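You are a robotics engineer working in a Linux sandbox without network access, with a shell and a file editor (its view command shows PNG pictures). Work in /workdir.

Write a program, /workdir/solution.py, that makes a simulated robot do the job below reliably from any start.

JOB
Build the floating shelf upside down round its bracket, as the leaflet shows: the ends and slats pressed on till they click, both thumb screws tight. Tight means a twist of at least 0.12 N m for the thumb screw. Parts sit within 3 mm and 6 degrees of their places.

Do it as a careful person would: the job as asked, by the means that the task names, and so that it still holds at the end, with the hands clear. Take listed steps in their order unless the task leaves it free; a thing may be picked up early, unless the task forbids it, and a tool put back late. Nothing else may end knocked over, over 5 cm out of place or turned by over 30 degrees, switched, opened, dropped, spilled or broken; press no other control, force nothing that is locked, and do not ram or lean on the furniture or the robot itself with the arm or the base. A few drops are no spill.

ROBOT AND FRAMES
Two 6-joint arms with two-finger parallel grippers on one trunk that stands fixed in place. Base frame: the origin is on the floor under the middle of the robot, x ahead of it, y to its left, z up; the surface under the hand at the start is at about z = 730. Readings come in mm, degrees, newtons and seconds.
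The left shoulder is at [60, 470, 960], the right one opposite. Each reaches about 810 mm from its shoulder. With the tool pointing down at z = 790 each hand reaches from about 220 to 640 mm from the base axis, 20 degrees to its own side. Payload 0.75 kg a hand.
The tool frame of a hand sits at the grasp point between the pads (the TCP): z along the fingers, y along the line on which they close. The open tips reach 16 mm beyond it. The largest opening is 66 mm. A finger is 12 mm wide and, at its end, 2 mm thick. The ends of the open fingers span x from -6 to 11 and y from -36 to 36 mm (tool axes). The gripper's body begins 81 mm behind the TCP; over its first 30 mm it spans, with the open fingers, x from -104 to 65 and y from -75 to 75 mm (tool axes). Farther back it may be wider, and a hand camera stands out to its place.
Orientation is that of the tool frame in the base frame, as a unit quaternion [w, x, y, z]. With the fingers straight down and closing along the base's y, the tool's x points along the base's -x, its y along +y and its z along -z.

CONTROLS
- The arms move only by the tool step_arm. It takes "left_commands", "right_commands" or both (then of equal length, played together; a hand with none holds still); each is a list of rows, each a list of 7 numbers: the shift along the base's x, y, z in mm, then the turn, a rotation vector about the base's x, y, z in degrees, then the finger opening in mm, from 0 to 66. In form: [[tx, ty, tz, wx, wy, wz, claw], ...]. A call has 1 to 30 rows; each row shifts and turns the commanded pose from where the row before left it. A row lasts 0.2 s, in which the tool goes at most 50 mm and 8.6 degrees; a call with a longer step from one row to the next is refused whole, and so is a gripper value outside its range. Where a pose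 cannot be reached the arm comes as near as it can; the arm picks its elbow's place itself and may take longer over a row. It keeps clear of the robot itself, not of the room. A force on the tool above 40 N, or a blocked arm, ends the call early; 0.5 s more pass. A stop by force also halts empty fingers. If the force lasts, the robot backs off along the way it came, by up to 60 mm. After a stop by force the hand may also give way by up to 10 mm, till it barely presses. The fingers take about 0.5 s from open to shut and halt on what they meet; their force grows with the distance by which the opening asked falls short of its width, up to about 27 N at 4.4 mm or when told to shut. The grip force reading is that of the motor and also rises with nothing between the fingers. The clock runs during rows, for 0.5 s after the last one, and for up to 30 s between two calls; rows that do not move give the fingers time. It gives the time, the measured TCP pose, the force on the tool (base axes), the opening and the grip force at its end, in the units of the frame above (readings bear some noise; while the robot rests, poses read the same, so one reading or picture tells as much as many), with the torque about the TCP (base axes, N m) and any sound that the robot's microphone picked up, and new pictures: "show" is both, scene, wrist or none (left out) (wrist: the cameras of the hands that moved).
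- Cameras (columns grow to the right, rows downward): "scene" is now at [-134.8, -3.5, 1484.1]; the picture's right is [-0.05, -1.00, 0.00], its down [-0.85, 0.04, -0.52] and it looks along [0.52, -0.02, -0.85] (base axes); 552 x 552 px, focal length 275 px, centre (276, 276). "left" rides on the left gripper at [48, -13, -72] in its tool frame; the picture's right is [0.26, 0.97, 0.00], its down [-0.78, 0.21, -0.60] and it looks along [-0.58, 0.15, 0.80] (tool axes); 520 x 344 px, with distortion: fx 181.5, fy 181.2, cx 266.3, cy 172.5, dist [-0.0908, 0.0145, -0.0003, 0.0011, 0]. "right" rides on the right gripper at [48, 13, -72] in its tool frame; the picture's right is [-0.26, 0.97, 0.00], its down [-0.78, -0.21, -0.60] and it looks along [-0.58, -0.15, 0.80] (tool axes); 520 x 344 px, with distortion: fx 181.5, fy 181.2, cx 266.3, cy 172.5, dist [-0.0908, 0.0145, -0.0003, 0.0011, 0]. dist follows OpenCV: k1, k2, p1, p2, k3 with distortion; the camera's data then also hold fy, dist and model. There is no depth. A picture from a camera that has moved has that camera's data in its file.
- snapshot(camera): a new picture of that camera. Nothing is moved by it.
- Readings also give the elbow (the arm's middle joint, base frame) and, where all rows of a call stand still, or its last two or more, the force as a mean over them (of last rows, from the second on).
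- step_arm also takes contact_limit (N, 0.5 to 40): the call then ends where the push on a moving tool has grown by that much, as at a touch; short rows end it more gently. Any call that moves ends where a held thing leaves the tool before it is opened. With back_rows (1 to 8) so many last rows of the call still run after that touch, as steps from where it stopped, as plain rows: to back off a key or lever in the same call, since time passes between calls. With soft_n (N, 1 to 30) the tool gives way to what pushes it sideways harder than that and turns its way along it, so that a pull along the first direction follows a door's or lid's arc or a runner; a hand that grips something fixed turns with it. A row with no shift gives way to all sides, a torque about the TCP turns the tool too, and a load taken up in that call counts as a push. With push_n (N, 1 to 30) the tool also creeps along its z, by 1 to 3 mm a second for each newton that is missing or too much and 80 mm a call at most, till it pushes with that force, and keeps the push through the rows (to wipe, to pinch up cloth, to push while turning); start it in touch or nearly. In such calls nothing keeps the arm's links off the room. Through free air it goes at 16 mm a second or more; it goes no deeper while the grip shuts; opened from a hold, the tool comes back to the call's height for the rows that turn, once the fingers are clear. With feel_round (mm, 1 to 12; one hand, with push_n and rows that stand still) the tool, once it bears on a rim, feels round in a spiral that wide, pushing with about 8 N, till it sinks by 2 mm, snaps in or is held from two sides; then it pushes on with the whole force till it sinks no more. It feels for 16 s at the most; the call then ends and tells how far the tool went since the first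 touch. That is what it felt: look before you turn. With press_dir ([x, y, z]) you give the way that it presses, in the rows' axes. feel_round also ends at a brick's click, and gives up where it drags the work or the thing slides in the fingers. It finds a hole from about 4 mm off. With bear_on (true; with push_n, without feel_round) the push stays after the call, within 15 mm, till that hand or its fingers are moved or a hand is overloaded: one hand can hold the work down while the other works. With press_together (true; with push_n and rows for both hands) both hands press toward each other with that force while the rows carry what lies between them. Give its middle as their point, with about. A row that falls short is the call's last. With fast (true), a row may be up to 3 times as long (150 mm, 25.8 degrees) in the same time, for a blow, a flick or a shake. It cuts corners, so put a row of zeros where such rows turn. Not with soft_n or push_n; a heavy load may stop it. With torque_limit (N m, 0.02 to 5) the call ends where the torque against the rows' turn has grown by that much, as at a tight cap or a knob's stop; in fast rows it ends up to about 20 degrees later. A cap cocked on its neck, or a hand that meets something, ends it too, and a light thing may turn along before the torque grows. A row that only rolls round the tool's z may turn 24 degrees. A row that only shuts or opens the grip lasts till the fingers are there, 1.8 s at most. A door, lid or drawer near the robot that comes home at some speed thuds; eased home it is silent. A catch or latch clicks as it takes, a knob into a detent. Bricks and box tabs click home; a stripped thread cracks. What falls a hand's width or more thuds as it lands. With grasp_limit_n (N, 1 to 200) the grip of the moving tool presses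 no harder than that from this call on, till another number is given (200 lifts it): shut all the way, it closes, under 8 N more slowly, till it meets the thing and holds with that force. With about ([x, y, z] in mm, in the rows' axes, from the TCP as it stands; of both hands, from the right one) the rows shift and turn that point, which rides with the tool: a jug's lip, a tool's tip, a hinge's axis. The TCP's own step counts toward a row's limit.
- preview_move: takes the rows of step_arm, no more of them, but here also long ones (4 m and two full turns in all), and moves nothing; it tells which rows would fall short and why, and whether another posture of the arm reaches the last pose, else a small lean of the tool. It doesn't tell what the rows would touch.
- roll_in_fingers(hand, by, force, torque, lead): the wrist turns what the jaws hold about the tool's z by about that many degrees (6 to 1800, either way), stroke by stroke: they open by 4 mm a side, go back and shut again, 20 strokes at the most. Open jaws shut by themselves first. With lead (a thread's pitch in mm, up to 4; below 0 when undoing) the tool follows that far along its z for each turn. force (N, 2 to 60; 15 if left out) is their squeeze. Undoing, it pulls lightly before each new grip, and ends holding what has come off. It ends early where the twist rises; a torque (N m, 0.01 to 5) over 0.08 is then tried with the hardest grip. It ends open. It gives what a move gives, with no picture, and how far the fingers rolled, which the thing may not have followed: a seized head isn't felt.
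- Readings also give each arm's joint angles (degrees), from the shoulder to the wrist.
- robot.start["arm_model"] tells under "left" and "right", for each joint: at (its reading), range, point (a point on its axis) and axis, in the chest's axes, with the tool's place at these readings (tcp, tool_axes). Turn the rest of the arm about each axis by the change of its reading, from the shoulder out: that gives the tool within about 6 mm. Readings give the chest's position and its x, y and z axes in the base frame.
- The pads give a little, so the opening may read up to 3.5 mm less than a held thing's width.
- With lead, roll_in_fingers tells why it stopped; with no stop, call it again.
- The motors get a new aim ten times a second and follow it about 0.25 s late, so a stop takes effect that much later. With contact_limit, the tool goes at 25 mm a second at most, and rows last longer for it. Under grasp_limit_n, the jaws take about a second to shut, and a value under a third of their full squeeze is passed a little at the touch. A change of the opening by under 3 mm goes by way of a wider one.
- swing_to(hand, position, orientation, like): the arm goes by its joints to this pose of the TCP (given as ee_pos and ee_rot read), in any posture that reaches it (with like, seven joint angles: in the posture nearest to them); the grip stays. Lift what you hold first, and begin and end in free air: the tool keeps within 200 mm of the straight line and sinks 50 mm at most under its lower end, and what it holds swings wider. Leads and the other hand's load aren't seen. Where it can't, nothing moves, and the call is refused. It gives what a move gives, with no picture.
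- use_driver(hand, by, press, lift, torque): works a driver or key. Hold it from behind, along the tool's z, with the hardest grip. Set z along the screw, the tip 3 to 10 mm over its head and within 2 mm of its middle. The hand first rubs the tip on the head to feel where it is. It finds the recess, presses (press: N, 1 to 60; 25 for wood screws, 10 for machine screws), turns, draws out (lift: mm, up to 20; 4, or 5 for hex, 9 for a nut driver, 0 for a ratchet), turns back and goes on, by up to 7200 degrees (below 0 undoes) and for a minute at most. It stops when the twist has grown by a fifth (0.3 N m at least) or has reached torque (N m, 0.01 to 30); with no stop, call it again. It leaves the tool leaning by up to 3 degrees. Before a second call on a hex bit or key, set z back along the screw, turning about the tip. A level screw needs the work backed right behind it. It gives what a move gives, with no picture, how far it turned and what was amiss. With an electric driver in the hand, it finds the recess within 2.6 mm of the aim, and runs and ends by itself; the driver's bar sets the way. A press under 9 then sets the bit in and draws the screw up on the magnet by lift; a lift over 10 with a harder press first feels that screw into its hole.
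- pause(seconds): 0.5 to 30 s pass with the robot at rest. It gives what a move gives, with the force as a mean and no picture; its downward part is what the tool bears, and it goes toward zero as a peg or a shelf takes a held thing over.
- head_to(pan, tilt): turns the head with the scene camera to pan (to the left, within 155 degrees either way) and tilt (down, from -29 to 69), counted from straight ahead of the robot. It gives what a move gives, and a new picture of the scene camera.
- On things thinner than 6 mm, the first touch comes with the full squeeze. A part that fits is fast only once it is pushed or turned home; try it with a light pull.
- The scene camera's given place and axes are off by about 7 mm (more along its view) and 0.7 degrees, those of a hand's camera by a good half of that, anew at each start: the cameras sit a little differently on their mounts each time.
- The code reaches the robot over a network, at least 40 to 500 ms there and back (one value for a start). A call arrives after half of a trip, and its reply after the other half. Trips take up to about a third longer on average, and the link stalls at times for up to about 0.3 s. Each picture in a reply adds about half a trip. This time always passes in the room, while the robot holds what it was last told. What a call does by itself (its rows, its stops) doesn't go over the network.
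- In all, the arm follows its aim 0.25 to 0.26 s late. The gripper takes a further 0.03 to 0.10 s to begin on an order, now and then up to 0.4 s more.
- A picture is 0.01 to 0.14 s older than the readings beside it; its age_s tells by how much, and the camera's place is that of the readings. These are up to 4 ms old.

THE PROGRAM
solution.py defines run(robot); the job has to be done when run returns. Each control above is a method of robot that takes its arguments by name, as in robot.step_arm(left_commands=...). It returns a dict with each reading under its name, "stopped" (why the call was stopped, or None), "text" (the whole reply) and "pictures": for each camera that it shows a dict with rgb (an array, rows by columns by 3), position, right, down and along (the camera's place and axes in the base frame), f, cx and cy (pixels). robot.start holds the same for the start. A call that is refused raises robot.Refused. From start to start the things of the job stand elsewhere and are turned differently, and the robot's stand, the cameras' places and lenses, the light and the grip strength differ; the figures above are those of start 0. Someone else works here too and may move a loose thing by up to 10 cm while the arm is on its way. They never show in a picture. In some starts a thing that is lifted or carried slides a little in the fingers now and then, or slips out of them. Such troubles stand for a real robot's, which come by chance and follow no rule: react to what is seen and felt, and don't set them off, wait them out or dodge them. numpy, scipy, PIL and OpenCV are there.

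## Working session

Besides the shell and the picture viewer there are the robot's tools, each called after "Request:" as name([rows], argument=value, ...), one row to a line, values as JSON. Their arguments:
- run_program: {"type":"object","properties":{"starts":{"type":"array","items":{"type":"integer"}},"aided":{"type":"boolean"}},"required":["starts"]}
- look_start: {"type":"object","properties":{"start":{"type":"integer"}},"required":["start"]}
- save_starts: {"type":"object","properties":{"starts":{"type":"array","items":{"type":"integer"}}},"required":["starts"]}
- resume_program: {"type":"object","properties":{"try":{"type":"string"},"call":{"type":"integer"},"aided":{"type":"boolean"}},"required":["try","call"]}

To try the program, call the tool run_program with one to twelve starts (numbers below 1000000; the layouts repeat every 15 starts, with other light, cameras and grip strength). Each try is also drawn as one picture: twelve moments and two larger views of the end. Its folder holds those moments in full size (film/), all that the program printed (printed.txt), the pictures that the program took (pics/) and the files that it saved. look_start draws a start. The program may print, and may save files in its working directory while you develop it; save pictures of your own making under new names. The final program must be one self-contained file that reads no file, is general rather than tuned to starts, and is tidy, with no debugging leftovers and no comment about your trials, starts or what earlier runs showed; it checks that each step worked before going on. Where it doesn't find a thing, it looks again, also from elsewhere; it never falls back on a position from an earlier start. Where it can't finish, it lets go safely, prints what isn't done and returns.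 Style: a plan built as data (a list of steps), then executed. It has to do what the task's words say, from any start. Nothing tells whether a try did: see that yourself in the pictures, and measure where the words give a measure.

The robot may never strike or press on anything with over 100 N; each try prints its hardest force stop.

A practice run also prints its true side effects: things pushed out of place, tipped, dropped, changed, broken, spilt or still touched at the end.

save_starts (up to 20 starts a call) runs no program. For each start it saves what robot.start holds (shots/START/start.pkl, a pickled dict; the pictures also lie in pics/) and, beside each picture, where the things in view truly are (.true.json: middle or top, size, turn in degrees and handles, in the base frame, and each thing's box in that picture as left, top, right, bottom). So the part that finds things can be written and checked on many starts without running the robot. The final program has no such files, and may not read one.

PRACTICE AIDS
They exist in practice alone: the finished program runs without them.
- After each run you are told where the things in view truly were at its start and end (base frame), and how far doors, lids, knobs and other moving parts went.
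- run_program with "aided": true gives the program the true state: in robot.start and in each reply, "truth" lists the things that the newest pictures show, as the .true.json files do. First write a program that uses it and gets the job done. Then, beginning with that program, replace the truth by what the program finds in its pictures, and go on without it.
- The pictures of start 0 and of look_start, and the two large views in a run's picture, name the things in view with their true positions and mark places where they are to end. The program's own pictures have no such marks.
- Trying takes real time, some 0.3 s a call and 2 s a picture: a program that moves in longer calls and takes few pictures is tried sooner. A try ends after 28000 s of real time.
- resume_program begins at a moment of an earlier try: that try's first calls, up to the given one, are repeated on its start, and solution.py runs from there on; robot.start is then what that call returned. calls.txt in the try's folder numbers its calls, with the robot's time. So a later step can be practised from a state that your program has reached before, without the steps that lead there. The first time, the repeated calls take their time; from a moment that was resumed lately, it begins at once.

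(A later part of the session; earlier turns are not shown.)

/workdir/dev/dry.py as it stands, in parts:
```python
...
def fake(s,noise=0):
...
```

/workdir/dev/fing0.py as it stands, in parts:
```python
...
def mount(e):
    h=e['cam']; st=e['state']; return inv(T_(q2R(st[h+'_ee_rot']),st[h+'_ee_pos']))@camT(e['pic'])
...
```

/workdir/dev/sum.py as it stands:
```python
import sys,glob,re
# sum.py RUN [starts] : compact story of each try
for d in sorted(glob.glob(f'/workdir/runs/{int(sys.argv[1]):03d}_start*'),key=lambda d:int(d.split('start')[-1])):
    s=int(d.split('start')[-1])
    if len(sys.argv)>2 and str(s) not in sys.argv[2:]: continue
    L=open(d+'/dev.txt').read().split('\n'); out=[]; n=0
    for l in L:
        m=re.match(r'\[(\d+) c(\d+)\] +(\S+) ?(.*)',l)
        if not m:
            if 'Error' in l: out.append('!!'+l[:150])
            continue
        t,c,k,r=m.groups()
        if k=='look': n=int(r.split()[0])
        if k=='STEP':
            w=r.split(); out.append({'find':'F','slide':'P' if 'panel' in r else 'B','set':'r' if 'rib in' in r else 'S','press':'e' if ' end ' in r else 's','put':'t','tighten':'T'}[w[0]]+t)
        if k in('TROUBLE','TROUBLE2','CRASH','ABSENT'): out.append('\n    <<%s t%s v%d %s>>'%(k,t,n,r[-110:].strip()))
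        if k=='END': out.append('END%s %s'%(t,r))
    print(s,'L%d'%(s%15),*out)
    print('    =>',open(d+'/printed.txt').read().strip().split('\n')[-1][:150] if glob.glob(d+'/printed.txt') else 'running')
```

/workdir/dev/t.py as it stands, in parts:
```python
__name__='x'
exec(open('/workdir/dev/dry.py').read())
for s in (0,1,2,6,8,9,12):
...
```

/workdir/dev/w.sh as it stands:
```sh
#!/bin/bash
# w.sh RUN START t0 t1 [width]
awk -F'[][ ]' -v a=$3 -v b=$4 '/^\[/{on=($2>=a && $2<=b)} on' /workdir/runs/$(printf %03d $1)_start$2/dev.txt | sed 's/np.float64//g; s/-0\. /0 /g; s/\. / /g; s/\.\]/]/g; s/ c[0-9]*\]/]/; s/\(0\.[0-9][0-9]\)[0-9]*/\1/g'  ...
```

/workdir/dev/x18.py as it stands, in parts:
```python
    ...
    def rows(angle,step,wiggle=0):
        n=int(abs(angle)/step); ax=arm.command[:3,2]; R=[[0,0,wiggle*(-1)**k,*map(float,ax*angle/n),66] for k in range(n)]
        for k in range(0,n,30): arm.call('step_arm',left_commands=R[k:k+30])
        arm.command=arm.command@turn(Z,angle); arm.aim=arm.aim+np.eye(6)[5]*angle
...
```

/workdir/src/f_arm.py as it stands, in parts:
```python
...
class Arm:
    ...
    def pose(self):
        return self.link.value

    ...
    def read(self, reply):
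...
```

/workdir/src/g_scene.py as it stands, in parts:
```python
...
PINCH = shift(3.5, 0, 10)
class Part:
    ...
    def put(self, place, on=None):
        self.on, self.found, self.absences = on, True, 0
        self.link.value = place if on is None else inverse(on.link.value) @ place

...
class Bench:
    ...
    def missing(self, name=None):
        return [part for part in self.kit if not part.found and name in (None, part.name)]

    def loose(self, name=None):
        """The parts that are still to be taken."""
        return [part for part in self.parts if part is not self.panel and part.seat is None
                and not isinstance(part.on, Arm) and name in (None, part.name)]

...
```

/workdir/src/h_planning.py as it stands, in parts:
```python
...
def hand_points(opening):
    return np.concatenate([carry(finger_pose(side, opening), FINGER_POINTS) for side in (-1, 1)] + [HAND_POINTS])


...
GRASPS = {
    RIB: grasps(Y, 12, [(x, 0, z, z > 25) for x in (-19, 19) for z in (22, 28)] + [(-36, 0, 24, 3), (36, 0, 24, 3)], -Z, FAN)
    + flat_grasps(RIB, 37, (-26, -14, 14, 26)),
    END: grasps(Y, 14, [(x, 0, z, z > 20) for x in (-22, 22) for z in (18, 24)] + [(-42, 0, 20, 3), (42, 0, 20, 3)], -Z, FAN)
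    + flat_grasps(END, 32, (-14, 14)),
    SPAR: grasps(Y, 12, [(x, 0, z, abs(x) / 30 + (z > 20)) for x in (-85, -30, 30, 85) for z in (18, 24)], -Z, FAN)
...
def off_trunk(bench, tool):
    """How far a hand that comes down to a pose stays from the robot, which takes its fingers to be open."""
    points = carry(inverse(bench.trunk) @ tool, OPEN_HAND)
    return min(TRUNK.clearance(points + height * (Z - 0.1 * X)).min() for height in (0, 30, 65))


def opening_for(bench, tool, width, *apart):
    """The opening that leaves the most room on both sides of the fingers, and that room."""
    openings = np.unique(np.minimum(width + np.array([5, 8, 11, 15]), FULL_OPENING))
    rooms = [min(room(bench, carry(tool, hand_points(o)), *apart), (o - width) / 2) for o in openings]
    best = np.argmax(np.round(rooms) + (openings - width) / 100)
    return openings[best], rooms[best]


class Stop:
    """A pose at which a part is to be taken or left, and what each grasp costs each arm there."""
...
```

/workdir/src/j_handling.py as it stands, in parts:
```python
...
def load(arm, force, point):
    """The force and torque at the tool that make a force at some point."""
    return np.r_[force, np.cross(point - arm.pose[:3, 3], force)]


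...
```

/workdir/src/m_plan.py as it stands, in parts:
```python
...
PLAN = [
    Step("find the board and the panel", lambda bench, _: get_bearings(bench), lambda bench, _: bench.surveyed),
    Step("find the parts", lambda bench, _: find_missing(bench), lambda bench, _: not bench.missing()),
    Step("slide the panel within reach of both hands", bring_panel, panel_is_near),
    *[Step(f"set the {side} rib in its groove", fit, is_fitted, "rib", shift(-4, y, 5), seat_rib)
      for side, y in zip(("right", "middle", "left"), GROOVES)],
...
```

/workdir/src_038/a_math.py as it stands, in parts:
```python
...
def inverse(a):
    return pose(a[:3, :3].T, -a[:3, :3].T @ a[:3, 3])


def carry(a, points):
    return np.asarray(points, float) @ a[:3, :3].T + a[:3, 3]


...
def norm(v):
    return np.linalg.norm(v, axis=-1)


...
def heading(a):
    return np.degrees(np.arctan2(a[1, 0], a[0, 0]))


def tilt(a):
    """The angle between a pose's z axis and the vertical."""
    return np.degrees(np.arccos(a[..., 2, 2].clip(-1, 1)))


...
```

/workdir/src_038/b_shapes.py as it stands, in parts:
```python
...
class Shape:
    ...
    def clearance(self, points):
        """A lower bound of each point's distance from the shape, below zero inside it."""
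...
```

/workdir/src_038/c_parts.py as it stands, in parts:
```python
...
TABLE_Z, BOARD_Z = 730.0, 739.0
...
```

Request:
run_program(starts=[19,20,29,18,22,23], aided=true)

```text
start 19: the program ran to its end; ended at 1387 s after 906 calls; force stops 0; side effects: none; picture: runs/040_start19/film.png
truly, at the start (base frame, mm): notched rib middle [436.0, 264.0, 757.0], turned 120.0 degrees; notched rib middle [374.0, 318.0, 757.0], turned -90.0 degrees; notched rib middle [378.0, 366.0, 757.0], turned -93.0 degrees; long spar middle [278.0, 230.0, 736.0], turned 89.0 degrees; wall bracket middle [373.0, 0.0, 754.0], turned -90.0 degrees; shelf end piece middle [485.0, 130.0, 758.0], turned 173.0 degrees; shelf end piece middle [515.0, 345.0, 758.0], turned -88.0 degrees; plain slat middle [475.0, -338.0, 754.0], turned 0.0 degrees; drilled slat middle [475.0, -248.0, 754.0], turned 0.0 degrees; thumb screw middle [520.0, 225.0, 754.0], turned -153.0 degrees; floating shelf parts board middle [475.0, 0.0, 746.0], turned -90.0 degrees; shelf top panel middle [574.0, 0.0, 763.0], turned -90.0 degrees
truly, at the end (base frame, mm): long spar middle [504.0, -6.0, 765.0], turned 89.0 degrees; wall bracket middle [500.0, -6.0, 764.0], turned -91.0 degrees; shelf end piece middle [501.0, -170.0, 768.0], turned -91.0 degrees; shelf end piece middle [508.0, 156.0, 768.0], turned -91.0 degrees; plain slat middle [532.0, -7.0, 784.0], turned -91.0 degrees; drilled slat middle [476.0, -6.0, 784.0], turned -91.0 degrees; thumb screw middle [474.0, -116.0, 783.0], turned -15.0 degrees; thumb screw middle [478.0, 104.0, 783.0], turned 58.0 degrees; round foot middle [570.0, -495.0, 739.0], turned -90.0 degrees; finial collar middle [570.0, -575.0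, 735.0], turned -90.0 degrees; ball bead middle [570.0, -665.0, 744.0], turned -90.0 degrees; spacer ring middle [570.0, -745.0, 734.0], turned -90.0 degrees; tapered stem middle [660.0, -495.0, 741.0], turned -90.0 degrees; candle cup middle [660.0, -575.0, 747.0], turned -90.0 degrees
Could not set the spar across the ribs: the right arm was stopped: it does not reach
Could not press the drilled slat on: the right arm was stopped: stopped in row 9 (right hand): the held thing left the tool; the commanded pose is now the measured one
The shelf is built, and both thumb screws are tight.

start 20: the program ran to its end; ended at 449 s after 217 calls; force stops 0; side effects: none; picture: runs/040_start20/film.png
truly, at the start (base frame, mm): notched rib middle [474.0, 41.0, 757.0], turned -162.0 degrees; notched rib middle [280.0, 69.0, 736.0], turned -119.0 degrees; notched rib middle [391.0, 353.0, 757.0], turned 86.0 degrees; long spar middle [475.0, 215.0, 755.0], turned 0.0 degrees; wall bracket middle [373.0, 0.0, 754.0], turned -90.0 degrees; shelf end piece middle [515.0, 285.0, 758.0], turned -92.0 degrees; shelf end piece middle [515.0, 345.0, 758.0], turned -88.0 degrees; plain slat middle [475.0, -338.0, 754.0], turned 0.0 degrees; drilled slat middle [475.0, -248.0, 754.0], turned 0.0 degrees; thumb screw middle [465.0, 405.0, 743.0], turned -159.0 degrees; thumb screw middle [656.0, 198.0, 745.0], turned 4.0 degrees; floating shelf parts board middle [475.0, 0.0, 746.0], turned -90.0 degrees; shelf top panel middle [574.0, 0.0, 763.0], turned -90.0 degrees; floating shelf leaflet middle [797.0, 91.0, 863.0], turned -91.0 degrees
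truly, at the end (base frame, mm): notched rib middle [487.0, -99.0, 762.0], turned 90.0 degrees; notched rib middle [280.0, 69.0, 736.0], turned -119.0 degrees; notched rib middle [487.0, -39.0, 762.0], turned -90.0 degrees; long spar middle [475.0, 215.0, 755.0], turned 0.0 degrees; wall bracket middle [373.0, 0.0, 754.0], turned -90.0 degrees; shelf end piece middle [515.0, 285.0, 758.0], turned -92.0 degrees; shelf end piece middle [515.0, 345.0, 758.0], turned -88.0 degrees; plain slat middle [475.0, -338.0, 754.0], turned 0.0 degrees; drilled slat middle [475.0, -248.0, 754.0], turned 0.0 degrees; round foot middle [570.0, -495.0, 739.0], turned -90.0 degrees; finial collar middle [570.0, -575.0, 735.0], turned -90.0 degrees; ball bead middle [570.0, -665.0, 744.0], turned -90.0 degrees
Could not set the left rib in its groove: no hand can bring the rib to its place
Could not set the left rib in its groove: no hand can bring the rib to its place
Could not set the left rib in its groove: no hand can bring the rib to its place
Could not set the left rib in its groove: no hand can bring the rib to its place
Could not set the left rib in its groove: no hand can bring the rib to its place
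Could not set the left rib in its groove: no hand can bring the rib to its place
Not done: set the left rib in its groove; set the spar across the ribs; press the right end on; press the left end on; slide the bracket through the spar; press the plain slat on; press the drilled slat on; put the right thumb screw in; tighten the right thumb screw; put the left thumb screw in; tighten the left thumb screw

start 29: the program ran to its end; ended at 572 s after 284 calls; force stops 0; side effects: none; picture: runs/040_start29/film.png
truly, at the start (base frame, mm): notched rib middle [326.0, 262.0, 757.0], turned -67.0 degrees; notched rib middle [231.0, 277.0, 736.0], turned -119.0 degrees; notched rib middle [339.0, 318.0, 757.0], turned 80.0 degrees; long spar middle [425.0, 165.0, 755.0], turned 0.0 degrees; wall bracket middle [323.0, -50.0, 754.0], turned -90.0 degrees; shelf end piece middle [433.0, 19.0, 758.0], turned 9.0 degrees; shelf end piece middle [453.0, 330.0, 758.0], turned -57.0 degrees; plain slat middle [425.0, -388.0, 754.0], turned 0.0 degrees; drilled slat middle [425.0, -298.0, 754.0], turned 0.0 degrees; thumb screw middle [554.0, 210.0, 757.0], turned -107.0 degrees; thumb screw middle [399.0, 115.0, 754.0], turned 2.0 degrees; floating shelf parts board middle [425.0, -50.0, 746.0], turned -90.0 degrees; shelf top panel middle [524.0, -50.0, 763.0], turned -90.0 degrees
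truly, at the end (base frame, mm): notched rib middle [434.0, -102.0, 762.0], turned -91.0 degrees; notched rib middle [231.0, 277.0, 736.0], turned -179.0 degrees; notched rib middle [435.0, -42.0, 762.0], turned -91.0 degrees; long spar middle [425.0, 165.0, 755.0], turned 0.0 degrees; wall bracket middle [323.0, -50.0, 754.0], turned -90.0 degrees; shelf end piece middle [457.0, 254.0, 758.0], turned 120.0 degrees; shelf end piece middle [453.0, 330.0, 758.0], turned -57.0 degrees; plain slat middle [425.0, -388.0, 754.0], turned 0.0 degrees; drilled slat middle [425.0, -298.0, 754.0], turned 0.0 degrees; round foot middle [520.0, -545.0, 739.0], turned -90.0 degrees; finial collar middle [520.0, -625.0, 735.0], turned -90.0 degrees; ball bead middle [520.0, -715.0, 744.0], turned -90.0 degrees; tapered stem middle [610.0, -545.0, 741.0], turned -90.0 degrees; candle cup middle [610.0, -625.0, 747.0], turned -90.0 degrees
Could not set the left rib in its groove: no hand can bring the rib to its place
Could not set the left rib in its groove: no hand can bring the rib to its place
Could not set the left rib in its groove: no hand can bring the rib to its place
Could not set the left rib in its groove: no hand can bring the rib to its place
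Could not set the left rib in its groove: no hand can bring the rib to its place
Could not set the left rib in its groove: no hand can bring the rib to its place
Not done: set the left rib in its groove; set the spar across the ribs; press the right end on; press the left end on; slide the bracket through the spar; press the plain slat on; press the drilled slat on; put the right thumb screw in; tighten the right thumb screw; put the left thumb screw in; tighten the left thumb screw

start 18: the program ran to its end; ended at 1281 s after 812 calls; force stops 0; side effects: none; picture: runs/040_start18/film.png
truly, at the start (base frame, mm): notched rib middle [370.0, 270.0, 757.0], turned -87.0 degrees; notched rib middle [466.0, 103.0, 757.0], turned 16.0 degrees; notched rib middle [409.0, 355.0, 757.0], turned 148.0 degrees; long spar middle [451.0, 219.0, 755.0], turned 180.0 degrees; wall bracket middle [373.0, 0.0, 754.0], turned -90.0 degrees; shelf end piece middle [515.0, 285.0, 758.0], turned -92.0 degrees; shelf end piece middle [555.0, 369.0, 758.0], turned 36.0 degrees; plain slat middle [475.0, -338.0, 754.0], turned 0.0 degrees; drilled slat middle [475.0, -248.0, 754.0], turned 0.0 degrees; thumb screw middle [450.0, 179.0, 754.0], turned 173.0 degrees; thumb screw middle [659.0, 239.0, 743.0], turned 8.0 degrees; floating shelf parts board middle [475.0, 0.0, 746.0], turned -90.0 degrees; shelf top panel middle [574.0, 0.0, 763.0], turned -90.0 degrees
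truly, at the end (base frame, mm): wall bracket middle [486.0, -35.0, 764.0], turned -89.0 degrees; shelf end piece middle [494.0, -198.0, 768.0], turned -89.0 degrees; shelf end piece middle [487.0, 128.0, 768.0], turned 91.0 degrees; plain slat middle [518.0, -35.0, 784.0], turned -89.0 degrees; drilled slat middle [462.0, -36.0, 784.0], turned -89.0 degrees; thumb screw middle [465.0, -146.0, 783.0], turned -61.0 degrees; thumb screw middle [460.0, 74.0, 783.0], turned -142.0 degrees; round foot middle [570.0, -495.0, 739.0], turned -90.0 degrees; finial collar middle [570.0, -575.0, 735.0], turned -90.0 degrees; ball bead middle [570.0, -665.0, 744.0], turned -90.0 degrees; tapered stem middle [660.0, -495.0, 741.0], turned -90.0 degrees; candle cup middle [660.0, -575.0, 747.0], turned -90.0 degrees
Could not put the right thumb screw in: the left arm was stopped: stopped in row 1 (left hand): the held thing left the tool; the commanded pose is now the measured one
The shelf is built, and both thumb screws are tight.

start 22: the program ran to its end; ended at 1344 s after 834 calls; force stops 0; side effects: none; picture: runs/040_start22/film.png
truly, at the start (base frame, mm): notched rib middle [381.0, 175.0, 757.0], turned 118.0 degrees; notched rib middle [371.0, 240.0, 757.0], turned 89.0 degrees; notched rib middle [404.0, 278.0, 757.0], turned -92.0 degrees; long spar middle [475.0, 115.0, 755.0], turned 0.0 degrees; wall bracket middle [376.0, -70.0, 754.0], turned -93.0 degrees; shelf end piece middle [547.0, 161.0, 758.0], turned 86.0 degrees; shelf end piece middle [515.0, 245.0, 758.0], turned -88.0 degrees; plain slat middle [475.0, -438.0, 754.0], turned 0.0 degrees; drilled slat middle [475.0, -348.0, 754.0], turned 0.0 degrees; thumb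 screw middle [655.0, 234.0, 743.0], turned 12.0 degrees; thumb screw middle [645.0, 294.0, 754.0], turned 131.0 degrees; floating shelf parts board middle [475.0, -100.0, 746.0], turned -90.0 degrees; shelf top panel middle [574.0, -100.0, 763.0], turned -90.0 degrees
truly, at the end (base frame, mm): long spar middle [483.0, -72.0, 765.0], turned -91.0 degrees; wall bracket middle [479.0, -72.0, 764.0], turned -91.0 degrees; shelf end piece middle [487.0, 91.0, 768.0], turned -91.0 degrees; plain slat middle [512.0, -73.0, 784.0], turned -91.0 degrees; drilled slat middle [456.0, -72.0, 784.0], turned -91.0 degrees; thumb screw middle [656.0, 234.0, 743.0], turned 11.0 degrees; thumb screw middle [453.0, -182.0, 783.0], turned 176.0 degrees; round foot middle [570.0, -595.0, 739.0], turned -90.0 degrees; finial collar middle [570.0, -675.0, 735.0], turned -90.0 degrees
Could not find the parts: not found: thumb screw
Could not set the right rib in its groove: the rib rides on the rim of its groove
Could not put the left thumb screw in: no hand can bring the thumb screw to its place
Could not put the left thumb screw in: no hand can bring the thumb screw to its place
Could not put the left thumb screw in: no hand can bring the thumb screw to its place
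Could not put the left thumb screw in: no hand can bring the thumb screw to its place
Could not put the left thumb screw in: no hand can bring the thumb screw to its place
Could not put the left thumb screw in: no hand can bring the thumb screw to its place
Not done: put the left thumb screw in; tighten the left thumb screw

start 23: the program ran to its end; ended at 1419 s after 904 calls; force stops 0; side effects: none; picture: runs/040_start23/film.png
truly, at the start (base frame, mm): notched rib middle [464.0, 191.0, 757.0], turned -179.0 degrees; notched rib middle [374.0, 168.0, 757.0], turned -90.0 degrees; notched rib middle [348.0, 247.0, 757.0], turned -103.0 degrees; long spar middle [475.0, 65.0, 755.0], turned 0.0 degrees; wall bracket middle [373.0, -150.0, 754.0], turned -90.0 degrees; shelf end piece middle [494.0, 110.0, 758.0], turned -92.0 degrees; shelf end piece middle [530.0, 214.0, 758.0], turned -35.0 degrees; plain slat middle [475.0, -488.0, 754.0], turned 0.0 degrees; drilled slat middle [475.0, -398.0, 754.0], turned 0.0 degrees; thumb screw middle [451.0, -75.0, 754.0], turned 1.0 degrees; thumb screw middle [639.0, 179.0, 758.0], turned -93.0 degrees; floating shelf parts board middle [475.0, -150.0, 746.0], turned -90.0 degrees; shelf top panel middle [574.0, -150.0, 763.0], turned -90.0 degrees
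truly, at the end (base frame, mm): wall bracket middle [481.0, -192.0, 764.0], turned -91.0 degrees; shelf end piece middle [488.0, -29.0, 768.0], turned -92.0 degrees; plain slat middle [513.0, -193.0, 784.0], turned -91.0 degrees; drilled slat middle [457.0, -191.0, 784.0], turned -91.0 degrees; thumb screw middle [454.0, -301.0, 783.0], turned -40.0 degrees; round foot middle [570.0, -645.0, 739.0], turned -90.0 degrees; shelf top panel middle [489.0, -192.0, 763.0], turned -91.0 degrees; finial collar middle [570.0, -725.0, 735.0], turned -90.0 degrees
Could not put the right thumb screw in: the thumb screw did not find its hole
While freeing a hand: the thumb screw did not find its hole
Could not put the right thumb screw in: the thumb screw is not where it was
Could not put the left thumb screw in: no hand can bring the thumb screw to its place
Could not put the left thumb screw in: no hand can bring the thumb screw to its place
Could not put the left thumb screw in: no hand can bring the thumb screw to its place
Could not put the left thumb screw in: no hand can bring the thumb screw to its place
Could not put the left thumb screw in: no hand can bring the thumb screw to its place
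Could not put the left thumb screw in: no hand can bring the thumb screw to its place
Not done: put the left thumb screw in; tighten the left thumb screw
```

```bash
cd /workdir; python dev/sum.py 40; ls runs/040_start20 | head -30
```

```text
18 L3 F0 F39 P137 r208 r257 r303 S347 e397 e491 B544 s602 s694 t768 
    <<TROUBLE t789 v150 opped: stopped in row 1 (left hand): the held thing left the tool; the commanded pose is now the measured one>> F797 t858 T953 t1069 T1118 END1280 cpu 135.11
    => The shelf is built, and both thumb screws are tight.
19 L4 F0 F39 P113 r190 r289 r339 S383 
    <<TROUBLE t414 v73 set the spar across the ribs the right arm was stopped: it does not reach>> S431 e568 e662 B707 s835 s906 
    <<TROUBLE t928 v180 pped: stopped in row 9 (right hand): the held thing left the tool; the commanded pose is now the measured one>> F940 s951 t1019 T1059 t1182 T1227 END1386 cpu 174.18
    => The shelf is built, and both thumb screws are tight.
20 L5 F0 F40 P139 r212 r271 r336 
    <<TROUBLE t336 v58 set the left rib in its groove no hand can bring the rib to its place>> r361 
    <<TROUBLE t361 v58 set the left rib in its groove no hand can bring the rib to its place>> r379 
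    <<TROUBLE t379 v58 set the left rib in its groove no hand can bring the rib to its place>> r401 
    <<TROUBLE t401 v58 set the left rib in its groove no hand can bring the rib to its place>> r420 
    <<TROUBLE t420 v58 set the left rib in its groove no hand can bring the rib to its place>> r436 
    <<TROUBLE t436 v58 set the left rib in its groove no hand can bring the rib to its place>> END448 cpu 142.45
    => Not done: set the left rib in its groove; set the spar across the ribs; press the right end on; press the left end on; slide the bracket through the s
22 L7 F0 F43 
    <<TROUBLE t192 v37 find the parts not found: thumb screw>> F204 P253 r322 
    <<TROUBLE t428 v82 set the right rib in its groove the rib rides on the rim of its groove>> r443 r484 r582 S634 e694 e798 B847 s909 s1002 t1074 T1171 t1307 
    <<TROUBLE t1307 v242 put the left thumb screw in no hand can bring the thumb screw to its place>> t1318 
    <<TROUBLE t1318 v242 put the left thumb screw in no hand can bring the thumb screw to its place>> t1323 
    <<TROUBLE t1323 v242 put the left thumb screw in no hand can bring the thumb screw to its place>> t1329 
    <<TROUBLE t1329 v242 put the left thumb screw in no hand can bring the thumb screw to its place>> t1334 
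    <<TROUBLE t1334 v242 put the left thumb screw in no hand can bring the thumb screw to its place>> t1339 
    <<TROUBLE t1339 v242 put the left thumb screw in no hand can bring the thumb screw to its place>> END1344 cpu 136.98
    => Not done: put the left thumb screw in; tighten the left thumb screw
23 L8 F0 F42 P144 r224 
    <<ABSENT t321 v59 bracket>> F321 r337 r438 S545 e605 e706 
    <<ABSENT t779 v139 thumb screw>> F779 B808 s910 s977 t1047 
    <<TROUBLE t1142 v214 put the right thumb screw in the thumb screw did not find its hole>> 
    <<TROUBLE2 t1171 v218 the thumb screw did not find its hole>> t1182 
    <<TROUBLE t1186 v220 put the right thumb screw in the thumb screw is not where it was>> F1194 t1219 T1263 t1388 
    <<TROUBLE t1388 v257 put the left thumb screw in no hand can bring the thumb screw to its place>> t1398 
    <<TROUBLE t1398 v257 put the left thumb screw in no hand can bring the thumb screw to its place>> t1402 
    <<TROUBLE t1402 v257 put the left thumb screw in no hand can bring the thumb screw to its place>> t1406 
    <<TROUBLE t1406 v257 put the left thumb screw in no hand can bring the thumb screw to its place>> t1410 
    <<TROUBLE t1410 v257 put the left thumb screw in no hand can bring the thumb screw to its place>> t1415 
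    <<TROUBLE t1415 v257 put the left thumb screw in no hand can bring the thumb screw to its place>> END1419 cpu 141.87
    => Not done: put the left thumb screw in; tighten the left thumb screw
29 L14 F0 F44 P124 
    <<ABSENT t254 v47 thumb screw>> F254 r304 r412 r469 
    <<TROUBLE t469 v82 set the left rib in its groove no hand can bring the rib to its place>> r496 
    <<TROUBLE t496 v82 set the left rib in its groove no hand can bring the rib to its place>> r509 
    <<TROUBLE t509 v82 set the left rib in its groove no hand can bring the rib to its place>> r523 
    <<TROUBLE t523 v82 set the left rib in its groove no hand can bring the rib to its place>> r539 
    <<TROUBLE t539 v82 set the left rib in its groove no hand can bring the rib to its place>> r558 
    <<TROUBLE t558 v82 set the left rib in its groove no hand can bring the rib to its place>> END571 cpu 152.67
    => Not done: set the left rib in its groove; set the spar across the ribs; press the right end on; press the left end on; slide the bracket through the s
calls.txt
dev.txt
film
film.png
pics
printed.txt
solution.py
v001.jpg
v001.pkl
v002.jpg
v002.pkl
v003.jpg
v003.pkl
v004.jpg
v004.pkl
v005.jpg
v005.pkl
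v006.jpg
v006.pkl
v007.jpg
v007.pkl
v008.jpg
v008.pkl
v009.jpg
v009.pkl
v010.jpg
v010.pkl
v011.jpg
v011.pkl
v012.jpg
```

```bash
cd /workdir; cat dev/lib.py; cat dev/det2.py; dev/w.sh 40 20 0 340 | grep -v ' look ' | head -60
```

```text
import glob,pickle,sys,time,os
for _f in sorted(glob.glob('/workdir/src/*.py')): exec(compile(open(_f).read(),_f,'exec'))
np.set_printoptions(precision=2,suppress=True,linewidth=190)
def camT(pic):
    u,_,v=np.linalg.svd(np.stack([pic['right'],pic['down'],pic['along']],1)); return pose(u@v,pic['position'])
def readT(st,h):
    q=st[h+'_ee_rot']; return pose(Rotation.from_quat([*q[1:],q[0]]).as_matrix(),st[h+'_ee_pos'])
def draw(view,bodies=None,s=1.2,rot=True,text='',gamma=1):
    im=cv2.resize(np.ascontiguousarray(view.rgb[...,::-1]),None,fx=s,fy=s,interpolation=cv2.INTER_CUBIC)
    if gamma!=1: im=(255*(im/255.)**gamma).astype(np.uint8)
    for m in gather([view],bodies,2,3 if s>1.5 else 4):
        hit=(m.strength*np.exp(-.5*(m.offsets/.9)**4)).max(1)
        for p,h in zip(m.pixels,hit): cv2.circle(im,tuple(np.int32(((p+.5)*s-.5)*16)),12,(0,255,0) if h>.3 else (255,0,255),-1,cv2.LINE_AA,4)
    if rot and view.rgb.shape[0]!=view.rgb.shape[1]: im=np.ascontiguousarray(im[::-1,::-1])
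    cv2.putText(im,str(text),(4,14),0,.5,(0,255,255),1)
    return im
def sheet(ims,cols,name='/workdir/pics/a.png'):
    h=max(i.shape[0] for i in ims); w=max(i.shape[1] for i in ims)
    W=np.zeros((h*((len(ims)+cols-1)//cols),w*cols,3),np.uint8)
    for k,i in enumerate(ims): W[k//cols*h:k//cols*h+i.shape[0],k%cols*w:k%cols*w+i.shape[1]]=i
    cv2.imwrite(name,W)
def survey(s): return [e for e in pickle.load(open(glob.glob(f'/workdir/runs/00[67]_start{s}/log.pkl')[0],'rb')) if 'pic' in e]
def truths(L):
    th={}
    for e in L:
        for x in e['truth'] or []: th[(x['name'],tuple(x['centre']))]=x
    return list(th.values())
def true_bodies(th):
    B=[]
    for x in th:
        c=x['centre']; n=x['name']; z=x['foot_top_z'][0]; k=None
        if x['tilt']: continue
        if 'rib' in n: k='RIB',shift(c[0],c[1],z)@turn(Z,x['yaw']+90)
        if 'spar' in n: k='SPAR',shift(c[0],c[1],z)@turn(Z,x['yaw'])
        if 'end piece' in n: k='END',shift(c[0],c[1],z)@turn(Z,x['yaw']+90)
        if 'slat' in n: k=('DRILLED' if 'drill' in n and 'DRILLED' in globals() else 'SLAT'),shift(c[0],c[1],z)@turn(Z,x['yaw'])
        if 'panel' in n: k='PANEL',shift(c[0],c[1],z)@turn(Z,x['yaw']+90)
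        if 'board' in n: k='BOARD',shift(c[0],c[1],739)@turn(Z,x['yaw']+90)
        if 'bracket' in n and 'BRACKET' in globals(): k='BRACKET',shift(c[0],c[1],z)@turn(Z,x['yaw']+90)
        if 'screw' in n and 'SCREW' in globals(): k='SCREW',shift(c[0],c[1],z)
        if k: b=Body(globals()[k[0]],[Link(k[1])]); b.name=k[0]; B.append(b)
    return B
MOUNTS=pickle.load(open('/workdir/dev/mounts.pkl','rb'))
def hand_view(e,s,B,mount=None):
    h=e['cam']; t=Link(readT(e['state'],h)); w=e['state'][h+'_gripper_width']
    v=View(e['pic'],[t,mount or Link(MOUNTS[s,h])],B+[Body(FINGER,[t,Link(finger_pose(sd,w))],1.0) for sd in (-1,1)]); v.tool=t; v.read=t.value; v.h=h; v.q=np.delete(e['state'][h+'_joint angles'],2); return v
def ortho(v,T,ur,vr,s=4,grid=10,gamma=1,text=''):
    U,W=np.meshgrid(np.arange(ur[0],ur[1],1/s),np.arange(vr[1],vr[0],-1/s)); P=carry(inverse(v.pose)@T,np.stack([U,W,0*U],-1))
    uv=v.project(P).astype(np.float32); uv[P[...,2]<10]=-9
    im=cv2.remap(np.ascontiguousarray(v.rgb[...,::-1]),uv,None,cv2.INTER_CUBIC); im=(255*(im/255.)**gamma).astype(np.uint8)
    for u in range(int(np.ceil(ur[0]/grid))*grid,int(ur[1]),grid):
        x=int(round((u-ur[0])*s)); im[::3,x]=(255,0,0) ; 
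        if u%(2*grid)==0: cv2.putText(im,str(u),(x+1,im.shape[0]-3),0,.35,(0,0,255))
    for w in range(int(np.ceil(vr[0]/grid))*grid+0,int(vr[1]),grid):
        y=min(int(round((vr[1]-w)*s)),im.shape[0]-1); im[y,::3]=(255,0,0)
        if w%(2*grid)==0: cv2.putText(im,str(w),(1,y-1),0,.35,(0,0,255))
    cv2.putText(im,str(text),(30,12),0,.45,(0,255,255))
    return im
def plot(series,w=400,h=260,title='',xr=None,yr=None,lines=True):
    im=np.full((h,w,3),255,np.uint8); X_=np.concatenate([s[0] for s in series]); Y_=np.concatenate([s[1] for s in series])
    x0,x1=xr or (X_.min(),X_.max()+1e-9); y0,y1=yr or (Y_.min(),Y_.max()+1e-9)
    f=lambda x,y:(int(40+(x-x0)/(x1-x0)*(w-50)),int(h-20-(y-y0)/(y1-y0)*(h-40)))
    for v in np.linspace(y0,y1,5): cv2.line(im,f(x0,v),f(x1,v),(220,220,220)); cv2.putText(im,'%.2f'%v,(0,f(x0,v)[1]+3),0,.35,(0,0,0))
    for v in np.linspace(x0,x1,5): cv2.putText(im,'%.1f'%v,(f(v,y0)[0]-15,h-5),0,.35,(0,0,0))
    for k,s in enumerate(series):
        c=[(255,0,0),(0,0,255),(0,160,0),(200,0,200),(0,160,200),(100,100,100),(200,160,0),(0,0,0)][k%8]; P=[f(x,y) for x,y in zip(*s)]
        for a,b in zip(P,P[1:]):
            if lines: cv2.line(im,a,b,c,1,cv2.LINE_AA)
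        for a in P: cv2.circle(im,a,2,c,-1)
    cv2.putText(im,title,(45,12),0,.45,(0,0,0)); return im
SHAPES=dict(rib=RIB,spar=SPAR,end=END,drilled=DRILLED,slat=SLAT,plain=SLAT,panel=PANEL,bracket=BRACKET,screw=SCREW,thumb=SCREW)
def say(*a): V and print('   ',*[np.round(x,2) if not isinstance(x,str) else x for x in a])
V='-v' in sys.argv
NOTE=say
def load_view(f):
    d=pickle.load(open(f,'rb')); tool=Link(d['tool']); parts=[]
    class A: link=tool
    for n,P,on in d['parts']:
        p=Part(n,SHAPES[n.split()[0]],P); parts.append(p)
        if on=='arm': p.put(P,A)
    fingers=[Body(FINGER,[tool,Link(finger_pose(s,d['width']))],1.0) for s in (-1,1)]
    v=View(dict(rgb=d['rgb'],f=d['focal'][0],fy=d['focal'][1],cx=d['centre'][0]+.5,cy=d['centre'][1]+.5,dist=d['dist']),[tool,Link(d['mount'])],[Part('board',STOCKED if d.get('stocked') else BOARD,d['board'])]+parts,fingers)
    v.tool=tool; v.parts=parts; v.held=next((p for p in parts if p.on),None); v.fingers=fingers; v.d=d
    return v
def zoom(v,box,s=4,bodies=None,text=''):
    im=draw(v,bodies,s=s,rot=False)[box[1]*s:box[3]*s,box[0]*s:box[2]*s]; im=np.ascontiguousarray(im[::-1,::-1]); cv2.putText(im,str(text),(4,14),0,.5,(0,255,255),1); return im

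def bare_bench(board,panel):
    b=Bench.__new__(Bench); b.random=np.random.default_rng(0); b.kit=[Part(n,s) for n,s,c in KIT for _ in range(c)]; b.board=Part('board',BOARD); b.panel=b.kit[0]; b.board.put(board); b.panel.put(panel); b.searches=0; return b
exec(open('/workdir/dev/lib.py').read())
# det2.py RUN START first last [-v]: replays find_parts on these views, parts known as in the last one
a=[int(x) for x in sys.argv[1:] if x[0]!='-']; run=f'runs/{a[0]:03d}_start{a[1]}'
views=[load_view(f'{run}/v{n:03d}.pkl') for n in range(a[2],a[3]+1)]; last=views[-1]
bench=bare_bench(last.d['board'],last.parts[0].pose)
for p in last.parts[1:]: bench.missing(p.name)[0].put(p.pose)
bx,by=bench.board.pose[:2,3]; t=time.process_time()
d=find_parts(bench,views,(bx-250,bx+260,by-440,by+470)); print(time.process_time()-t,[(n,p.round()) for n,p in d if bench.missing(n)])
[0] STEP find the board and the panel
[7] scene [498.37 -7.02 739] -1.07 [603.52 -5.45 739] ((0.77), 152)
[40] STEP find the parts
[72] found drilled slat 0.95 [496.43 -251.48 754] 0.00
[72] found plain slat 0.86 [493.28 -341.61 754] 0.00
[72] found bracket 0.84 [401.84 -0.73 754.5] 0.00
[72] found spar 0.69 [510.84 212.21 755] 0.00
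[72] found rib 0.92 [311.9 70.6 736] 90.00
[72] found rib 0.72 [504.59 37.19 757.5] 0.00
[72] found end 0.71 [553.91 281.49 757.25] 0.00
[72] found rib 0.71 [430.81 352.45 757.5] 0.00
[72] found end 0.65 [556.18 341.96 757.25] 0.00
[99] screw [694.78 189.13 754] [((0.73), 2), ((0.73), 2), ((0.73), 2), ((0.72), 2), ((0.71), 2), ((0.71), 2)]
[118] screw [674.78 -503.37 736] [((0.44), 167), ((0.36), 131), ((0.32), 95), ((0.29), 96), ((0.15), 91), ((0.14), 89)]
[139] screw [509.78 396.63 748] [((0.66), 35), ((0.64), 35), ((0.64), 36), ((0.6), 39), ((0.53), 141), ((0.5), 29)]
[139] STEP slide the panel within reach of both hands
[139] targets [15 15.3 15.7 16 16.5 17.1 17.9 18.8 19.7 19.9 54.4 54.4 54.5 54.8 55.1 56.8 57.2 57.8 58.6]
[139] LEG rib 2.24 left Stop [24 0 31 0 -170 -0] [393.48 -7.81 739] 87.94
[159] at rib [1.1 0.17 -1.08 0.11 0.21 0.07]
[200] at panel [-0.18 0.14 -0.51 -0.03 -0.04 -0.2]
[212] STEP set the right rib in its groove
[212] LEG rib 0.67 right Stop [-24 0 31 179 0 16] [512.28 -103.06 744] -2.07
[237] at rib [0.04 -0.48 -1.15 0 0.19 -0.15]
[255] hover [-2.12 -1.83 10.83] [-2.29 -3.05 9.36]
[256]  bear [-1.66 -1.44] 3 [-0.8 -1.9 6.8 -3 3 0] r(487,-100,771)y90t4 r(280,69,736)y-119t90 r(391,353,757)y86t0
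[258]  bear [-1.06 -0.92] 3.00 [-1.2 -2.1 4.7 -3.3 3.1 0.1] r(487,-100,769)y90t4 r(280,69,736)y-119t90 r(391,353,757)y86t0
[259]  bear [-0.45 -0.39] 4.50 [-1.9 -0.4 -1.8 -2.3 2.3 -0.1] r(486,-99,762)y90t2 r(280,69,736)y-119t90 r(391,353,757)y86t0
[261]  bear [0.15 0.13] 4.50 [-1.2 0 -1.8 -1.2 1.3 -0.1] r(486,-99,762)y90t2 r(280,69,736)y-119t90 r(391,353,757)y86t0
[263]  bear [0.76 0.65] 4.50 [-0.1 0.2 -1.9 -0.3 0.4 -0] r(487,-99,762)y90t1 r(280,69,736)y-119t90 r(391,353,757)y86t0
[264]  bear [0.92 0.21] 5 [0.1 0.3 -1.9 -0.2 0.3 -0] r(487,-99,762)y90t1 r(280,69,736)y-119t90 r(391,353,757)y86t0
[265]  bear [0.1 0.28] 1.00 [0.1 0.3 -1.9 -0.2 0.3 -0] r(487,-99,762)y90t1 r(280,69,736)y-119t90 r(391,353,757)y86t0
[271] FINAL rib [0.25 0.19 -0.83 0.17 0.38 0.22] high -0.50 ((0.86), 106)
[271] STEP set the middle rib in its groove
[271] LEG rib 6.70 left Stop [-45 0 30 172 0 54] [514.03 -43.51 744] -1.91
[305] at rib [0.07 0.64 0.98 -0.21 0.11 -0.29]
[320] hover [-1.93 -2.03 10.83] [-1.79 -4.74 10.48]
[322]  bear [-1.52 -1.59] 3 [-1.5 -4.2 6.3 3.3 3.2 0.3] r(487,-99,762)y90t0 r(280,69,736)y-119t90 r(486,-35,769)y-90t4
[323]  bear [-0.97 -1.01] 3.00 [-1.4 -2.1 2.7 3.3 3 -0.2] r(487,-99,762)y90t0 r(280,69,736)y-119t90 r(486,-37,767)y-90t3
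[325]  bear [-0.41 -0.43] 4.50 [-1.5 -0.6 -1.3 2.3 2 -0.1] r(486,-98,762)y90t0 r(280,69,736)y-119t90 r(486,-39,763)y-90t2
[327]  bear [0.14 0.14] 4.50 [0.1 -0.1 -1 1.3 0.8 -0.1] r(486,-98,762)y90t0 r(280,69,736)y-119t90 r(486,-39,762)y-90t1
[329]  bear [0.69 0.72] 4.50 [1 0.2 -0.6 0.4 -0.4 -0.1] r(487,-98,762)y90t0 r(280,69,736)y-119t90 r(486,-39,762)y-90t0
[330]  bear [1.96 0.23] 5 [1.1 0.5 -0.6 0.2 -0.1 -0.1] r(487,-99,762)y90t0 r(280,69,736)y-119t90 r(487,-39,762)y-90t0
[331]  bear [1.06 0.5] 1.00 [1.2 0.5 -0.6 0.3 0 -0] r(487,-99,762)y90t0 r(280,69,736)y-119t90 r(487,-39,762)y-90t0
[336] FINAL rib [0.47 -0.49 -0.69 0.01 0.13 -0.07] high -0.58 ((0.79), 107)
[336] STEP set the left rib in its groove
[336] TROUBLE set the left rib in its groove no hand can bring the rib to its place 
```

```bash
cd /workdir; export OMP_NUM_THREADS=1 OPENBLAS_NUM_THREADS=1; cat > dev/st.py <<'E'
__name__='x'
exec(open('/workdir/dev/dry.py').read())
def state(run,s,n):
    "the bench as the program knew it after look n"
    d=f'/workdir/runs/{run:03d}_start{s}'; b=fake(s%15); seen=set()
    D=pickle.load(open(f'{d}/v{n:03d}.pkl','rb'))
    for k in range(n,0,-1):
        e=pickle.load(open(f'{d}/v{k:03d}.pkl','rb'))
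        if e['hand'] not in seen: seen.add(e['hand']); a=getattr(b,e['hand']); a.errors=e['errors']; a.mount.value=e['mount']
        if len(seen)==2: break
    for p in b.kit: p.found=False
    b.board.put(D['board'])
    for nm,P,on in D['parts']:
        p=b.missing(nm)[0]; p.put(P,b.panel if on=='panel' else None)
        if on=='panel':
            st=[t for t in PLAN if t.name==nm and norm((t.seat-p.link.value)[:2,3])<8]
            if st: p.seat=st[0].seat; p.fast=True
    b.target=b.panel.pose
    return b
def why(b,p,top=14):
    s=Stop(b,p,p.pose); G=GRASPS[p.shape]; rows=[]
    print(p.name,'board',carry(inverse(b.board.pose),p.middle).round(),'trunk',carry(inverse(b.trunk),p.middle).round(),round(heading(p.pose)),round(tilt(p.pose)),'down:',(tilt(s.tools)>127).sum(),'reach',np.isfinite(s.costs).sum(1))
    for k in np.nonzero(np.isfinite(s.costs).any(0))[0]:
        t=s.tools[k]; o,r=opening_for(b,t,G[k].width,p); pts=carry(t,hand_points(o))
        cl={q.name:q.shape.clearance(carry(inverse(q.pose),pts)).min() for q in b.bodies if q is not p}; cl['table']=pts[:,2].min()-TABLE_Z
        w=min(cl,key=cl.get); rows.append((min(r,off_trunk(b,t)),k,(G[k].pose@PINCH)[:3,3].round(),t[:3,2].round(2),t[:3,0].round(1),s.costs[:,k].round(1),round(r,1),w,round(off_trunk(b,t),1)))
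    for r in sorted(rows,key=lambda r:-r[0])[:top]: print(' ',*r[1:])
E
cat > /tmp/a.py <<'E'
exec(open('/workdir/dev/st.py').read())
b=state(40,20,58); why(b,b.loose('rib')[0])
b=state(40,29,82); why(b,b.loose('rib')[0])
b=state(40,22,242); why(b,b.loose('thumb screw')[0])
b=state(40,23,257); why(b,b.loose('thumb screw')[0])
E
timeout 500 python /tmp/a.py
```

```text
rib board [-197.   76.   -3.] trunk [279.  69. 736.] -92 90 down: 112 reach [104  56]
  230 [26.  4. 18.] [-0.  0. -1.] [-0. -1.  0.] [0.  0.4] -1.8 board 21.0
  231 [26.  4. 18.] [-0.  0. -1.] [ 0.  1. -0.] [0.  0.3] -1.8 board 20.9
  234 [26.  4. 18.] [-0.01 -0.21 -0.98] [-0.  -1.   0.2] [0.1 inf] -1.8 board 18.2
  233 [26.  4. 18.] [ 0.01  0.21 -0.98] [0.  1.  0.2] [0. 0.] -1.8 board 17.8
  202 [14.  4. 18.] [-0.  0. -1.] [-0. -1.  0.] [0.  0.7] -1.8 board 21.0
  203 [14.  4. 18.] [-0.  0. -1.] [ 0.  1. -0.] [0.  0.5] -1.9 board 21.0
  206 [14.  4. 18.] [-0.01 -0.21 -0.98] [-0.  -1.   0.2] [0.1 inf] -1.9 board 18.3
  205 [14.  4. 18.] [ 0.01  0.21 -0.98] [0.  1.  0.2] [0. 0.] -1.9 board 17.9
  174 [-14.   4.  18.] [-0.  0. -1.] [-0. -1.  0.] [ 0. inf] -1.9 board 21.2
  175 [-14.   4.  18.] [-0.  0. -1.] [ 0.  1. -0.] [ 0. inf] -2.0 board 21.1
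  178 [-14.   4.  18.] [-0.01 -0.21 -0.98] [-0.  -1.   0.2] [0.2 inf] -2.0 board 18.4
  177 [-14.   4.  18.] [ 0.01  0.21 -0.98] [0.  1.  0.2] [0.  0.2] -2.0 board 18.0
  146 [-26.   4.  18.] [-0.  0. -1.] [-0. -1.  0.] [ 0. inf] -2.0 board 21.3
  147 [-26.   4.  18.] [-0.  0. -1.] [ 0.  1. -0.] [ 0. inf] -2.0 board 21.2
rib board [-195.  327.   -3.] trunk [232. 278. 733.] -89 90 down: 112 reach [80  0]
  146 [-26.   4.  18.] [-0. -0. -1.] [ 0. -1. -0.] [0.9 inf] -12.2 board -12.5
  147 [-26.   4.  18.] [-0. -0. -1.] [-0.  1.  0.] [ 1. inf] -12.2 board -12.5
  174 [-14.   4.  18.] [-0. -0. -1.] [ 0. -1. -0.] [0.9 inf] -12.2 board -12.5
  175 [-14.   4.  18.] [-0. -0. -1.] [-0.  1.  0.] [0.9 inf] -12.2 board -12.5
  202 [14.  4. 18.] [-0. -0. -1.] [ 0. -1. -0.] [0.6 inf] -12.2 board -12.5
  203 [14.  4. 18.] [-0. -0. -1.] [-0.  1.  0.] [0.7 inf] -12.2 board -12.5
  230 [26.  4. 18.] [-0. -0. -1.] [ 0. -1. -0.] [0.6 inf] -12.2 board -12.5
  231 [26.  4. 18.] [-0. -0. -1.] [-0.  1.  0.] [0.6 inf] -12.2 board -12.5
  216 [26.  2. 18.] [-0. -0. -1.] [ 0. -1. -0.] [0.6 inf] -14.2 board -14.5
  132 [-26.   2.  18.] [-0. -0. -1.] [ 0. -1. -0.] [ 1. inf] -14.2 board -14.5
  133 [-26.   2.  18.] [-0. -0. -1.] [-0.  1.  0.] [ 1. inf] -14.2 board -14.5
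  160 [-14.   2.  18.] [-0. -0. -1.] [ 0. -1. -0.] [0.9 inf] -14.2 board -14.5
  161 [-14.   2.  18.] [-0. -0. -1.] [-0.  1.  0.] [0.9 inf] -14.2 board -14.5
  188 [14.  2. 18.] [-0. -0. -1.] [ 0. -1. -0.] [0.7 inf] -14.2 board -14.5
thumb screw board [181. 335.   4.] trunk [652. 239. 743.] -166 40 down: 136 reach [70  0]
  163 [ 0.  0. 30.] [ 0.21 -0.07 -0.98] [-1.  -0.2 -0.2] [1.2 inf] -1.3 board 362.0
  145 [ 0.  0. 28.] [ 0.21 -0.07 -0.98] [-1.  -0.2 -0.2] [1.2 inf] -2.4 board 363.6
  144 [ 0.  0. 28.] [ 0.21 -0.07 -0.98] [1.  0.2 0.2] [0.9 inf] -3.4 board 316.5
  162 [ 0.  0. 30.] [ 0.21 -0.07 -0.98] [1.  0.2 0.2] [0.9 inf] -3.4 board 315.0
  141 [ 0.  0. 28.] [ 0.42 -0.03 -0.91] [-0.9 -0.2 -0.4] [0.2 inf] -4.4 board 337.1
  159 [ 0.  0. 30.] [ 0.42 -0.03 -0.91] [-0.9 -0.2 -0.4] [0.2 inf] -4.5 board 335.5
  95 [ 0.  0. 28.] [ 0.43  0.1  -0.9 ] [-0.9  0.3 -0.4] [0.4 inf] -5.2 board 336.2
  158 [ 0.  0. 30.] [ 0.42 -0.03 -0.91] [0.9 0.2 0.4] [0.1 inf] -5.3 board 291.9
  139 [ 0.  0. 28.] [ 0.64  0.02 -0.77] [-0.8 -0.2 -0.6] [0.5 inf] -6.3 board 313.8
  140 [ 0.  0. 28.] [ 0.42 -0.03 -0.91] [0.9 0.2 0.4] [0.1 inf] -6.4 board 293.5
  113 [ 0.  0. 30.] [ 0.43  0.1  -0.9 ] [-0.9  0.3 -0.4] [0.4 inf] -7.2 board 334.6
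  157 [ 0.  0. 30.] [ 0.64  0.02 -0.77] [-0.8 -0.2 -0.6] [0.5 inf] -7.3 board 312.2
  94 [ 0.  0. 28.] [ 0.43  0.1  -0.9 ] [ 0.9 -0.3  0.4] [0.3 inf] -7.3 board 293.2
  194 [ 0.  0. 28.] [ 0.15 -0.39 -0.91] [ 0.8  0.5 -0.1] [0.6 inf] -7.3 board 329.3
thumb screw board [223. 330.   6.] trunk [699. 173. 746.] 0 175 down: 60 reach [0 0]
```

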